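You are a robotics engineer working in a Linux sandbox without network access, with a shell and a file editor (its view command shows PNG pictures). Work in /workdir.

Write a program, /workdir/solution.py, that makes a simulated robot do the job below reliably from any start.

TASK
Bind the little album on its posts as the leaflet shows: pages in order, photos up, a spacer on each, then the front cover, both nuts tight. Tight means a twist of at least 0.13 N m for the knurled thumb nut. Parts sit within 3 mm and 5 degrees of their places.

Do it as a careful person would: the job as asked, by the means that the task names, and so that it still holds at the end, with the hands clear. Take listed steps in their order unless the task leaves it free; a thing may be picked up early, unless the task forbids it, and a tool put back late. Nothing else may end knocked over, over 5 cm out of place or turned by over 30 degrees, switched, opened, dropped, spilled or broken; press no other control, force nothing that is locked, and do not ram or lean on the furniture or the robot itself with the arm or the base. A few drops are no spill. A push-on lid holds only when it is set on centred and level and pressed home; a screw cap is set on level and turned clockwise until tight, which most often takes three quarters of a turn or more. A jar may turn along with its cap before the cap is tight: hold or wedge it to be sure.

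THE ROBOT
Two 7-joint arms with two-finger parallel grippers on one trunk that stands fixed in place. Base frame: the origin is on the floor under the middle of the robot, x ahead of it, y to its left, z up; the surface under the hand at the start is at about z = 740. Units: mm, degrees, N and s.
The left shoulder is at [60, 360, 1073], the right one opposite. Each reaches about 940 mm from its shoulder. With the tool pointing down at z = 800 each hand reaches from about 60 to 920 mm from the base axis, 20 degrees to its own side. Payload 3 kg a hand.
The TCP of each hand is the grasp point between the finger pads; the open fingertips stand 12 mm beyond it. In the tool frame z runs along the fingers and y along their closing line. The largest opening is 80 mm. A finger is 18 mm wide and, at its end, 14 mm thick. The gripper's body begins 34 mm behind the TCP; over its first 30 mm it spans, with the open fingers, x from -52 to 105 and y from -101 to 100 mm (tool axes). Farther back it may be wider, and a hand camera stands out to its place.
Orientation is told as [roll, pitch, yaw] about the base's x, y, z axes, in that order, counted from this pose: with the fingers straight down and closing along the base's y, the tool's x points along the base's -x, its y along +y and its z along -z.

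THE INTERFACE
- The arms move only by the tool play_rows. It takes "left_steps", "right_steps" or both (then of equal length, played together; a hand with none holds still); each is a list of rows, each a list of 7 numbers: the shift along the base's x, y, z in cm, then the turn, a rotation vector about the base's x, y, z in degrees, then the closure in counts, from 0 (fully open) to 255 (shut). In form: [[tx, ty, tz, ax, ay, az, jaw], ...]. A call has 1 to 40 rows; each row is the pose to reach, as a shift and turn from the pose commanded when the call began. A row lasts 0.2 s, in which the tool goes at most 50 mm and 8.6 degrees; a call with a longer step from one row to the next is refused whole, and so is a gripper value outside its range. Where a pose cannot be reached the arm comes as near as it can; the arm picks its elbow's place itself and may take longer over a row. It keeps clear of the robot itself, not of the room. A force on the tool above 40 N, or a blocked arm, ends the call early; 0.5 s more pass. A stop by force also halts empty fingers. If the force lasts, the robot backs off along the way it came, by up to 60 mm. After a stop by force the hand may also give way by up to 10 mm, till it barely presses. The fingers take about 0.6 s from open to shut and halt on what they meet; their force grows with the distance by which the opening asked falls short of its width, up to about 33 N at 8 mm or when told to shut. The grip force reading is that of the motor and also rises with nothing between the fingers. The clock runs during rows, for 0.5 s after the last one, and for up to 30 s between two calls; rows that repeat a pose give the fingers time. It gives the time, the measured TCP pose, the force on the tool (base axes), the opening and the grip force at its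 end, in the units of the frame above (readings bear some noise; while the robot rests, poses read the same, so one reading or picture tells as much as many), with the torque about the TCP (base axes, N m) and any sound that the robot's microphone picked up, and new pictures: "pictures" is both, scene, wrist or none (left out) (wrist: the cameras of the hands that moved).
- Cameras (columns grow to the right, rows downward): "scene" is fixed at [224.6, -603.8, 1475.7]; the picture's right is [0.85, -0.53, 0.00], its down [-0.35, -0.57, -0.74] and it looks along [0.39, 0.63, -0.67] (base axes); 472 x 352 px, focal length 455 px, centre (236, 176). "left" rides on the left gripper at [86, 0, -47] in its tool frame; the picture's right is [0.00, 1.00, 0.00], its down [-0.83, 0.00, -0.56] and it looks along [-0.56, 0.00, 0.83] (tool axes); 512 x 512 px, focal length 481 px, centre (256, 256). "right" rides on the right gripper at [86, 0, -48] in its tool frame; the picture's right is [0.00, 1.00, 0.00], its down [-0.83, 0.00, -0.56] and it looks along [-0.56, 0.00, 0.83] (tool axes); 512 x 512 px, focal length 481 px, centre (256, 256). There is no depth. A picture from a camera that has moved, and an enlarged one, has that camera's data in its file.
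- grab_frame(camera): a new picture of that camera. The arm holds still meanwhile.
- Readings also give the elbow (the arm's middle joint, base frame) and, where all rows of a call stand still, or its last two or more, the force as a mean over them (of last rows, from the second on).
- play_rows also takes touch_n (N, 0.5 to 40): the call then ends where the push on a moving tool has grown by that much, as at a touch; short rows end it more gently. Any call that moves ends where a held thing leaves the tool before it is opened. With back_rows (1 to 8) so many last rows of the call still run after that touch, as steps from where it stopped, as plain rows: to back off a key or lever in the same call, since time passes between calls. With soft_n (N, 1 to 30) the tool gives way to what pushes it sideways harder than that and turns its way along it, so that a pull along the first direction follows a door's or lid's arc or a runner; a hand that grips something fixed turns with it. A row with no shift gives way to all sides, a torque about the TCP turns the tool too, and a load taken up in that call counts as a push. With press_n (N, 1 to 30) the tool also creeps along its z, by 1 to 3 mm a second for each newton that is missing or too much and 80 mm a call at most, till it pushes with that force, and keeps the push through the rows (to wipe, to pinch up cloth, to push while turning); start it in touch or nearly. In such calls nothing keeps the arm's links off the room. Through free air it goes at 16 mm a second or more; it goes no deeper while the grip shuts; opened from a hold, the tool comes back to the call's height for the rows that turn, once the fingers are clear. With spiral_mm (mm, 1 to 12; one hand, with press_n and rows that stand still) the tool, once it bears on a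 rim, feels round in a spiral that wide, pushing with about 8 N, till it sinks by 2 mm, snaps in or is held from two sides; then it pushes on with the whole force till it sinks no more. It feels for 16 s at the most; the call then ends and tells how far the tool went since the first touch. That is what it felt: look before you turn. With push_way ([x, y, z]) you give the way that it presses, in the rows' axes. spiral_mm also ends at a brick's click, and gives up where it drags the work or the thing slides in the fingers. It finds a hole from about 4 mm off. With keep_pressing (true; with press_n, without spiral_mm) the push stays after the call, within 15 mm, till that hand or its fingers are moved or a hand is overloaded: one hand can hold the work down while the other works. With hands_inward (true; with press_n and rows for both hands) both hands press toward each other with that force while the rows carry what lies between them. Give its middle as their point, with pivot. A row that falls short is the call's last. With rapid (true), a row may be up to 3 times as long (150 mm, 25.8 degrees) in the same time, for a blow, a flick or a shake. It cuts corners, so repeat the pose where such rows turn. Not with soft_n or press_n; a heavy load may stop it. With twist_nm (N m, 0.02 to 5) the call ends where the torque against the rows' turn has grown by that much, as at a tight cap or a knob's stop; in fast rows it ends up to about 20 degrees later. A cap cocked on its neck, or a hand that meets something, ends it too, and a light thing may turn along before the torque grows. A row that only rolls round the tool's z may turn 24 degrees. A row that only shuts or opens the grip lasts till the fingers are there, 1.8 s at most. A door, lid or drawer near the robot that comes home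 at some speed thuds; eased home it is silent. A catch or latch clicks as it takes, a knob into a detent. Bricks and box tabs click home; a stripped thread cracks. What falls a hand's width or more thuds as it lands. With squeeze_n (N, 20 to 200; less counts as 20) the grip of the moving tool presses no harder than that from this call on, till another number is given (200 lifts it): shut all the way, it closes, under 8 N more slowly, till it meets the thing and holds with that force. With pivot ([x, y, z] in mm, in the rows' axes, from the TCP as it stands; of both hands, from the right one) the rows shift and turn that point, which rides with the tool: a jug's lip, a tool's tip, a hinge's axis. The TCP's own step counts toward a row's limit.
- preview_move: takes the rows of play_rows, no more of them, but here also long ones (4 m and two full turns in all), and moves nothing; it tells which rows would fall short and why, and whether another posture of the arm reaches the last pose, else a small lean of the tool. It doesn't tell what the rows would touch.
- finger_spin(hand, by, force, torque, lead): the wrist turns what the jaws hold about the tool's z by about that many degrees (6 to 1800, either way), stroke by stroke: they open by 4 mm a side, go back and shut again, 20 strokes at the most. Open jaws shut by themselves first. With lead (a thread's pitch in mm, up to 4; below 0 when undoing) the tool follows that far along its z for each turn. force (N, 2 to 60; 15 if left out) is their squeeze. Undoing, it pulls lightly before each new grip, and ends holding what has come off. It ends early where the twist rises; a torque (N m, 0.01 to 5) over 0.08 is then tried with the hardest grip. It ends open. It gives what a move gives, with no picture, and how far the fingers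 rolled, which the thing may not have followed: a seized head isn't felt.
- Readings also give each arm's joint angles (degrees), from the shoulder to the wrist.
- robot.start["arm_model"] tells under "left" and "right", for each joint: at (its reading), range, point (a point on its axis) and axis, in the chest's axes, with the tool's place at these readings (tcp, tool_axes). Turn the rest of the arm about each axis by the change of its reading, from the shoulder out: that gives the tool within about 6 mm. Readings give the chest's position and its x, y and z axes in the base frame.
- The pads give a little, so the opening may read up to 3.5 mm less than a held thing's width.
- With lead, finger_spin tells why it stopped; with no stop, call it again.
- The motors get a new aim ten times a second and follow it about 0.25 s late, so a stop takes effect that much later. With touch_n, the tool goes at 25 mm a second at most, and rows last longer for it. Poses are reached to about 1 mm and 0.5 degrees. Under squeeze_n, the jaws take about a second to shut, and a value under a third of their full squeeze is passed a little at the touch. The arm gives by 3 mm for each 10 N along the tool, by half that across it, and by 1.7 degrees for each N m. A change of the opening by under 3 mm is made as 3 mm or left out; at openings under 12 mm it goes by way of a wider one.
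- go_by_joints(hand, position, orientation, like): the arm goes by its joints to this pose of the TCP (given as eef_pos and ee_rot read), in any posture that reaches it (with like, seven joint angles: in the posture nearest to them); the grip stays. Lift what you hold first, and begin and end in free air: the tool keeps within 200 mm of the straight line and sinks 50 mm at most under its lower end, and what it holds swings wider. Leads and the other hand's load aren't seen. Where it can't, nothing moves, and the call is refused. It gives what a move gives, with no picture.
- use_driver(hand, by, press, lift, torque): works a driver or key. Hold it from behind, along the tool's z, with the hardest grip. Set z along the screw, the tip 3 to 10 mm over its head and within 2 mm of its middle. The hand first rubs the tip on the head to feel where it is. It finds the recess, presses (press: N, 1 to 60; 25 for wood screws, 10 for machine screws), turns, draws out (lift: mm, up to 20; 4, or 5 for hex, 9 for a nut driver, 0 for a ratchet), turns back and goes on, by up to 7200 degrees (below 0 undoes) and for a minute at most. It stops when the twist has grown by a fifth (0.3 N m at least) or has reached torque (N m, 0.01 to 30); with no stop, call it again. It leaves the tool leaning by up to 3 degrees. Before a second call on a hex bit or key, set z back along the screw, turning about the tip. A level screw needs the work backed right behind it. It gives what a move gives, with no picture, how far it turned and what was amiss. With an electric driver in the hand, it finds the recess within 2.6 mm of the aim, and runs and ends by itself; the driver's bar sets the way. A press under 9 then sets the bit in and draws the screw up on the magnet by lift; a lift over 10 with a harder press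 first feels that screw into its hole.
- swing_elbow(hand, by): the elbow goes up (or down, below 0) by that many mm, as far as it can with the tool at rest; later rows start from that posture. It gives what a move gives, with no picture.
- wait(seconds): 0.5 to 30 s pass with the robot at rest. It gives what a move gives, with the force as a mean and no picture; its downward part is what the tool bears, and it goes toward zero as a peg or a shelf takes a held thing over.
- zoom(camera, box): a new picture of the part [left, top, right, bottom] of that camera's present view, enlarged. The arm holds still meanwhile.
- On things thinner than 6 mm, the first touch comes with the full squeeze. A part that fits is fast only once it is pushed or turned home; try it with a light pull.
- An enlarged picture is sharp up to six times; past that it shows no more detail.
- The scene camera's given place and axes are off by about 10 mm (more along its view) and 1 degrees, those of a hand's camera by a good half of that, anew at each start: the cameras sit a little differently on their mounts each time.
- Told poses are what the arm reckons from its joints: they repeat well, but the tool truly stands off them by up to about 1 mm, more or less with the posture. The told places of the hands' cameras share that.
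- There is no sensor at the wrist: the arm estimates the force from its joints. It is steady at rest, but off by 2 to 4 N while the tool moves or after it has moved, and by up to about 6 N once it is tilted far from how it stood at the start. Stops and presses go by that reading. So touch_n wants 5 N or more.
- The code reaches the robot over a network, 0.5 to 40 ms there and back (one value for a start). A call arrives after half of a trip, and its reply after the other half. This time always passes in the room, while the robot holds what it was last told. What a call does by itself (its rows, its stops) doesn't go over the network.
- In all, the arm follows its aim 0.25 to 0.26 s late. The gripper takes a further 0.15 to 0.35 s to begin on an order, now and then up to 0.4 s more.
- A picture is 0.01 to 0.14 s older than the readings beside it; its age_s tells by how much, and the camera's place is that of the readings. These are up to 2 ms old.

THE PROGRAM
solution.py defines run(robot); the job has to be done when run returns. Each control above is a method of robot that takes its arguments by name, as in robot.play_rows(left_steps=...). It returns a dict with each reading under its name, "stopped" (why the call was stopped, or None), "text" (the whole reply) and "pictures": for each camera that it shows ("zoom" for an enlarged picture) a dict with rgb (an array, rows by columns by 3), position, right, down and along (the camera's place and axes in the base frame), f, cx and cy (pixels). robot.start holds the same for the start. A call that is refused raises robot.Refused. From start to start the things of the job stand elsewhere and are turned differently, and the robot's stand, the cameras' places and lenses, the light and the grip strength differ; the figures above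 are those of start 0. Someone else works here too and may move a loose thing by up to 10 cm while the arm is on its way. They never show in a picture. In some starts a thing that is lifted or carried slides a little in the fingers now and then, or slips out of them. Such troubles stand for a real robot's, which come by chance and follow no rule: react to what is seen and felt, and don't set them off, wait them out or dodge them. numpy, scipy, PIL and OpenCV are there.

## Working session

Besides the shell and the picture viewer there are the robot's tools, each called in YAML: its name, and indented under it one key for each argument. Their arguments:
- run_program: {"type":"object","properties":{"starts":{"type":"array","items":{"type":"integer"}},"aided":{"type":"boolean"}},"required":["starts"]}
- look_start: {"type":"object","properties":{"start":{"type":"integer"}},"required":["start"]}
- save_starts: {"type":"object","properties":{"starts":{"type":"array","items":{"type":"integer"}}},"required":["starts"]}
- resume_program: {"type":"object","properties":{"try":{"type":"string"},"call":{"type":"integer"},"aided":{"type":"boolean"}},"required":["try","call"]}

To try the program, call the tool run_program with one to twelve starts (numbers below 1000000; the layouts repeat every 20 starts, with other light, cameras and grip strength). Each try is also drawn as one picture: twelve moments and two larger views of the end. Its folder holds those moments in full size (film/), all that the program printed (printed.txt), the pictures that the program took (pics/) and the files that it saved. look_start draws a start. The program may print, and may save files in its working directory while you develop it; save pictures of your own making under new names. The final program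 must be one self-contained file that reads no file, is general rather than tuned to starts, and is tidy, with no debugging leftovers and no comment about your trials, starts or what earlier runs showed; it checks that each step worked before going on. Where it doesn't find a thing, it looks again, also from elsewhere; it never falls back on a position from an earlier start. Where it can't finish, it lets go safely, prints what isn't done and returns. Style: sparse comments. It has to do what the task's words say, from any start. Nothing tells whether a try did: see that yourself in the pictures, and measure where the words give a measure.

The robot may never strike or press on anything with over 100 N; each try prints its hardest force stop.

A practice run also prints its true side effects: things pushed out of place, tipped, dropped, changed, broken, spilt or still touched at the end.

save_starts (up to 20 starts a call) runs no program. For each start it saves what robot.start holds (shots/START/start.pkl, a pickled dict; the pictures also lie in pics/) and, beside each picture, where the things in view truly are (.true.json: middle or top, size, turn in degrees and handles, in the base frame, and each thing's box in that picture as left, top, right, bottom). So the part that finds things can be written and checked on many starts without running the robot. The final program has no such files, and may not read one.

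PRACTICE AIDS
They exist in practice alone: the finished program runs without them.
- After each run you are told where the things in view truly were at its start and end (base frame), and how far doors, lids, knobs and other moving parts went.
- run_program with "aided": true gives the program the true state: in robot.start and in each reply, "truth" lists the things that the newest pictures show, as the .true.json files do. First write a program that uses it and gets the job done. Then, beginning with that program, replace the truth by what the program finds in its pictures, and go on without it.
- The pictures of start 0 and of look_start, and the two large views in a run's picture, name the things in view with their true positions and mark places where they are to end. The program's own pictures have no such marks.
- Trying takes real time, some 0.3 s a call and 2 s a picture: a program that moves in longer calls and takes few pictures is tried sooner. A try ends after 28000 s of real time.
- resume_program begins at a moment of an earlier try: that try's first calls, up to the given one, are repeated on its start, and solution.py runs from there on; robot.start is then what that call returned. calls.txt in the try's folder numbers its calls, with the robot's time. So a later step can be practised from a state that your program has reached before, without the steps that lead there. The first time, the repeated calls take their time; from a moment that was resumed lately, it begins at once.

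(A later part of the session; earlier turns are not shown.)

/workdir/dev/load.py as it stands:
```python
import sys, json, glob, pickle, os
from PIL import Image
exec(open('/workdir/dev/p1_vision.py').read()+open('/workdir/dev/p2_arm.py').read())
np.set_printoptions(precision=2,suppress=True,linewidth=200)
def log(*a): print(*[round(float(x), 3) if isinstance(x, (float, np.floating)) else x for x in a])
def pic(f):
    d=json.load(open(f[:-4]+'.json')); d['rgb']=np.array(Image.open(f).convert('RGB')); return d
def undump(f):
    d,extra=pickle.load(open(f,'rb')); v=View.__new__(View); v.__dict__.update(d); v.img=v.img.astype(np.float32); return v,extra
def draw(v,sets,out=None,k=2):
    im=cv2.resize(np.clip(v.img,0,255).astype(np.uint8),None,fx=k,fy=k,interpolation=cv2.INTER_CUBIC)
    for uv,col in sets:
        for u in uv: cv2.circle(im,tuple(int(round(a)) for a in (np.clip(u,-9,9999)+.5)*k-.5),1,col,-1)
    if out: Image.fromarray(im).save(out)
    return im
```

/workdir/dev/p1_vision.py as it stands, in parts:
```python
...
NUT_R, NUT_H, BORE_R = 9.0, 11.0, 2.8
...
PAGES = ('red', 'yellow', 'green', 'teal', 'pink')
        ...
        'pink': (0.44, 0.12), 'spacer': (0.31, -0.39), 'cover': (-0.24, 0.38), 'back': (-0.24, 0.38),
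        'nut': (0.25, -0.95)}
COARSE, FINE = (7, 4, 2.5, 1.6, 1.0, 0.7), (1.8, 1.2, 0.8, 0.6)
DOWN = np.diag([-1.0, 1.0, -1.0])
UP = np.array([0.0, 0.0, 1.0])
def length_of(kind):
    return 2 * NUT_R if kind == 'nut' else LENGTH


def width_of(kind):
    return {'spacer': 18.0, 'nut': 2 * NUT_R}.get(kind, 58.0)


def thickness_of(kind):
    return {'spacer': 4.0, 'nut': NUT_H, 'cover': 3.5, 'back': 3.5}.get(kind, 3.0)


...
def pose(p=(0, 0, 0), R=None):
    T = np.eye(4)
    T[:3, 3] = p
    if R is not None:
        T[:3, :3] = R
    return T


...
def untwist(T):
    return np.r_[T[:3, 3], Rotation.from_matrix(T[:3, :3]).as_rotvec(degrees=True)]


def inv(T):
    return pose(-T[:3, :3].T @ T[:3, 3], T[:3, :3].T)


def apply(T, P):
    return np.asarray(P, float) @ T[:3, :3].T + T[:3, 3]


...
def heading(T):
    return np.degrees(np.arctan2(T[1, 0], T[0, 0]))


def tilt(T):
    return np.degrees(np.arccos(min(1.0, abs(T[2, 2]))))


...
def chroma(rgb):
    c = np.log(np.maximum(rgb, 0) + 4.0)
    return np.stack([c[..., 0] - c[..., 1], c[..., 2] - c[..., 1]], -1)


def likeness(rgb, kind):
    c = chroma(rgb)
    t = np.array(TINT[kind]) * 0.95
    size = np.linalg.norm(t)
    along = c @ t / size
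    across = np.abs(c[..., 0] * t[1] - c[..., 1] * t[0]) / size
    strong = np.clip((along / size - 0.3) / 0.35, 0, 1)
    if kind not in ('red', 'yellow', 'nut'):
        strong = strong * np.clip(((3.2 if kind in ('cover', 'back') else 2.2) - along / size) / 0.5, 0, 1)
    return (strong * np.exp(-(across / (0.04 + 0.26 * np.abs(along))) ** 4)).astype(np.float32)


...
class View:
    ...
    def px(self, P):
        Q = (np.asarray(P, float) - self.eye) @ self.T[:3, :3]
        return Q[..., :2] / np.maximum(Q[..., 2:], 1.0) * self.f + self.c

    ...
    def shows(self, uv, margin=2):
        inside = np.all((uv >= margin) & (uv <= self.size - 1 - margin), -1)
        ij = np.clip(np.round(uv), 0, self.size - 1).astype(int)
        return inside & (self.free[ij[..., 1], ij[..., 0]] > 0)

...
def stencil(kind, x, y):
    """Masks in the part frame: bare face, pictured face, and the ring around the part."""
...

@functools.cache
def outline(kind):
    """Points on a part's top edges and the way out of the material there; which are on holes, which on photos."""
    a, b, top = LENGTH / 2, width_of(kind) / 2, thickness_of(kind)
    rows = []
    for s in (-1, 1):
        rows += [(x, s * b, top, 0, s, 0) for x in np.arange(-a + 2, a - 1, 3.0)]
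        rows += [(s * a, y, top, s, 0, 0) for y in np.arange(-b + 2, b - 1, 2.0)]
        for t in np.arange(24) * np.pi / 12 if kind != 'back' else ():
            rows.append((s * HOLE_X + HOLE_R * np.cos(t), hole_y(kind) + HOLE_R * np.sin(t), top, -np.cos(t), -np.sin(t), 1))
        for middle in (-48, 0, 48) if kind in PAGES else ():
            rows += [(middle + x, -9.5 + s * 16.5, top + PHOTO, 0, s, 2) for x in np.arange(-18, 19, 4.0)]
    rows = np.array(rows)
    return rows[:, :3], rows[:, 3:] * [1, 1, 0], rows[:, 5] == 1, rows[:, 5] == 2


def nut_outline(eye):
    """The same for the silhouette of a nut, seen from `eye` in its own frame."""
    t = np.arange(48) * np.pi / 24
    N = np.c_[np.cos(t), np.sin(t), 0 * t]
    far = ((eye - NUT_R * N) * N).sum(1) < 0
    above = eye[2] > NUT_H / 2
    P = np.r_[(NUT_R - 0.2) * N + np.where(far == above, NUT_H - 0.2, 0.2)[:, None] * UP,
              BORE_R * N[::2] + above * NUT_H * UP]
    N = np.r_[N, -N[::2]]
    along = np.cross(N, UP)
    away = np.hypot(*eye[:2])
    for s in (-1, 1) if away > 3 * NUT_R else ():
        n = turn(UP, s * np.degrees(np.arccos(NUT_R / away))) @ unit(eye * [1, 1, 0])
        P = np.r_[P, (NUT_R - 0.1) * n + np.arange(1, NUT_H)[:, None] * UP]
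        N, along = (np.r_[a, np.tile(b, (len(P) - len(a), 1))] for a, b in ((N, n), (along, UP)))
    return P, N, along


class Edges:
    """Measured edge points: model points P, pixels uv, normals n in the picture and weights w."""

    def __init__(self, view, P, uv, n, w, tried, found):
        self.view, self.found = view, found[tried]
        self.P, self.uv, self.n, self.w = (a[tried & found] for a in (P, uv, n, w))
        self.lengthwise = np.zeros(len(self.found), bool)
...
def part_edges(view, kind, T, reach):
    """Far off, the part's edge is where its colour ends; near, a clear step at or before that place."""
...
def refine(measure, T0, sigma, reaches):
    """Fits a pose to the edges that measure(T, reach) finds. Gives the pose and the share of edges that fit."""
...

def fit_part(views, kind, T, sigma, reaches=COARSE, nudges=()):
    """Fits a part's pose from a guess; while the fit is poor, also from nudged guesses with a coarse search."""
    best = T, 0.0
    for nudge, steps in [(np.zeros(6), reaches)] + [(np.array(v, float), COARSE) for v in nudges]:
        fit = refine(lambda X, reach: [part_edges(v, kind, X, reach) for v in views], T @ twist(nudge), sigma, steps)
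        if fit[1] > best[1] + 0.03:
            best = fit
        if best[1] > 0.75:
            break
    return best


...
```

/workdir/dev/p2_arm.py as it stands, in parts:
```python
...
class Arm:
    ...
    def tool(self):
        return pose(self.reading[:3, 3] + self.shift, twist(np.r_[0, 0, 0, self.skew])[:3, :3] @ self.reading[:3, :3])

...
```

```bash
cd /workdir && cat > dev/ed.py <<'E'
import re
class Ed:
    def __init__(s,f): s.f='/workdir/dev/'+f; s.s=open(s.f).read()
    def sub(s,a,b,cnt=1):
        assert s.s.count(a)>=1,a
        assert cnt!=1 or s.s.count(a)==1,('many',a)
        s.s=s.s.replace(a,b)
    def method(s,name,new):
        m=re.search(r'    def %s\(.*?(?=\n    def |\n    @|\n    # [A-Z]\w+\n|\n\ndef |\n\nclass |\Z)'%name,s.s,re.S); assert m,name
        s.s=s.s[:m.start()]+(new.strip('\n')+'\n' if new.strip() else '')+s.s[m.end()+(not new.strip()):]
    def func(s,name,new):
        m=re.search(r'^def %s\(.*?(?=\n\n\n|\Z)'%name,s.s,re.S|re.M); assert m,name
        s.s=s.s[:m.start()]+new.strip('\n')+s.s[m.end():]
    def save(s): open(s.f,'w').write(s.s.rstrip('\n')+'\n')
E
python3 - <<'E'
import sys; sys.path.insert(0,'dev')
from ed import Ed
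v=Ed('p1_vision.py')
v.sub("""        'nut': (0.25, -0.95)}
""","""        'nut': (0.25, -0.95)}
UNDERSIDE = {kind: kind + ' underside' for kind in PAGES + ('cover',)}
""")
v.sub("""def likeness(rgb, kind):
    c = chroma(rgb)
""","""def likeness(rgb, kind):
    c, kind = chroma(rgb), kind.split()[0]
""")
v.sub("'back': 3.5}.get(kind, 3.0)","'back': 3.5}.get(kind.split()[0], 3.0)")
v.func('fit_part','''
@functools.cache
def probes(kind):
    """Points on and around a part's top face, in groups, and what its colour counts in each group."""
    a, b = length_of(kind) / 2, width_of(kind) / 2
    x, y = np.random.default_rng(0).uniform(-1, 1, (2, 20000)) * [[a + 13], [b + 13]]
    bare, marked, ring = stencil(kind, x, y)
    ends = (np.abs(x) > a - 10) & (np.abs(y) < b)
    groups = [(bare, 0.7), (bare & ends, 0.3), (ring, -0.7), (ring & ends, -0.3), (marked, -0.4)]
    picks = [(np.flatnonzero(mask)[:int(110 * abs(weight))], weight) for mask, weight in groups if mask.any()]
    i = np.concatenate([i for i, _ in picks])
    member = np.repeat(np.eye(len(picks)), [len(i) for i, _ in picks], 0)
    z = NUT_H / 2 if kind == 'nut' else thickness_of(kind)
    return np.c_[x[i], y[i], np.full(len(i), z)], member, np.array([weight for _, weight in picks])


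def hunt(views, kind, T, spread, count=1500, most=8):
    """Likely poses of a part within a spread (mm and degrees) of a guess, by its colour alone, as (score, pose)."""
    P, member, weights = probes(kind)
    corners = np.array([(x, y, 0) for x in (-1, 1) for y in (-1, 1)]) * [length_of(kind) / 2, width_of(kind) / 2, 0]
    likes = [cv2.GaussianBlur(likeness(view.img, kind), (0, 0), 2) for view in views]
    rng, spread = np.random.default_rng(0), np.array(spread, float)

    def axes(v):
        return (Rotation.from_rotvec(v[:, 3:] * [0, 0, 1], degrees=True) *
                Rotation.from_rotvec(v[:, 3:] * [1, 1, 0], degrees=True)).as_matrix()

    def placed(v, points):
        return apply(T, points @ axes(v).transpose(0, 2, 1) + v[:, None, :3])

    def rate(v):
        X, score = placed(v, P), 0
        for view, like in zip(views, likes):
            uv = view.px(X)
            seen = view.shows(uv)
            ij = np.clip(uv, 0, view.size - 1).astype(int)
            doubt = 0.12 * member.sum(0)
            score += (((like[ij[..., 1], ij[..., 0]] * seen) @ member + 0.3 * doubt) / (seen @ member + doubt)) @ weights
        return score / len(views)

    def leaders(v, score, n, apart):
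        C, left, kept = placed(v, corners), score.copy(), []
        while len(kept) < n and left.max() > -9:
            kept.append(left.argmax())
            left[np.linalg.norm(C - C[kept[-1]], axis=2).max(1) < apart] = -9
        return kept

    v = rng.uniform(-1, 1, (count, 6)) * spread
    for step in (10, 6, 4, 2, 0):
        score = np.concatenate([rate(v[i:i + 1000]) for i in range(0, len(v), 1000)])
        kept = leaders(v, score, 40 if step else most, max(step, 6))
        v, score = v[kept], score[kept]
        if step:
            v = np.r_[v, np.clip(np.repeat(v, 25, 0) + rng.normal(size=(25 * len(v), 6)) * np.minimum(0.7 * step, spread), -spread, spread)]
    return [(s, T @ pose(x[:3], R)) for s, x, R in zip(score, v, axes(v))]


def fit_part(views, kind, T, sigma, reaches=COARSE, spread=None):
    """Fits a part's pose from a guess. While the fit is poor, it also starts from likely poses within a spread."""
    def fit(start, steps):
        return refine(lambda X, reach: [part_edges(view, kind, X, reach) for view in views], start, sigma, steps)

    best = fit(T, reaches)
    for _, start in hunt(views, kind, T, spread) if spread and best[1] < 0.7 else ():
        other = fit(start, COARSE[1:])
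        if other[1] > best[1] + 0.05:
            best = other
        if best[1] > 0.7:
            break
    return best
''')
v.save()
E
cat > /tmp/a.py <<'E'
exec(open('/workdir/dev/load.py').read())
import time
v,e=undump('runs/013_start27/v034_held_spacer.pkl'); T0=v.tool@e['H']
t=time.time()
for s,T in hunt([v],'spacer',T0,(35,0.5,9,1,25,0.5)): print(round(s,2),untwist(inv(T0)@T))
print(time.time()-t)
T,f=fit_part([v],'spacer',T0,(6,1,3,.7,4,.3),FINE,(35,0.5,9,1,25,0.5)); print(untwist(inv(T0)@T),f,T[:3,3],tilt(T),time.time()-t)
for n,k in (('v009_loc_teal','teal'),('v013_loc_red','red')):
    v,e=undump(f'runs/013_start24/{n}.pkl'); t=time.time()
    T,f=fit_part([v],k,e['T'],(8,8,5,2,2,8),COARSE,(35,35,8,0,0,20)); print(T[:3,3],heading(T),f,time.time()-t)
E
python3 /tmp/a.py
```

```text
0.71 [-8.11  0.5  -9.    0.24 24.1   0.31]
0.68 [-0.59  0.03 -9.   -1.01 19.42  0.05]
0.68 [-15.29   0.5   -4.97  -0.89  25.    -0.49]
0.62 [35.   -0.16 -8.6  -1.01 -1.89 -0.38]
0.62 [30.19 -0.15 -9.    0.84  2.72 -0.46]
0.61 [35.   -0.5  -2.55 -0.98 -5.73  0.5 ]
0.61 [10.39 -0.22 -9.    0.04 14.48 -0.17]
0.61 [23.6  -0.28 -9.    0.04  7.57 -0.5 ]
0.19012999534606934
[26.13 -0.01 -7.34  0.72  6.25 -0.45] 0.875 [804.3  -43.88 823.79] 6.331662920197946 0.4413118362426758
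[ 584.95 -380.43  764.18] -90.20745283388443 0.900990099009901 0.23343229293823242
[ 694.98 -380.28  763.76] -90.16774453641297 0.8413461538461539 0.22898030281066895
```

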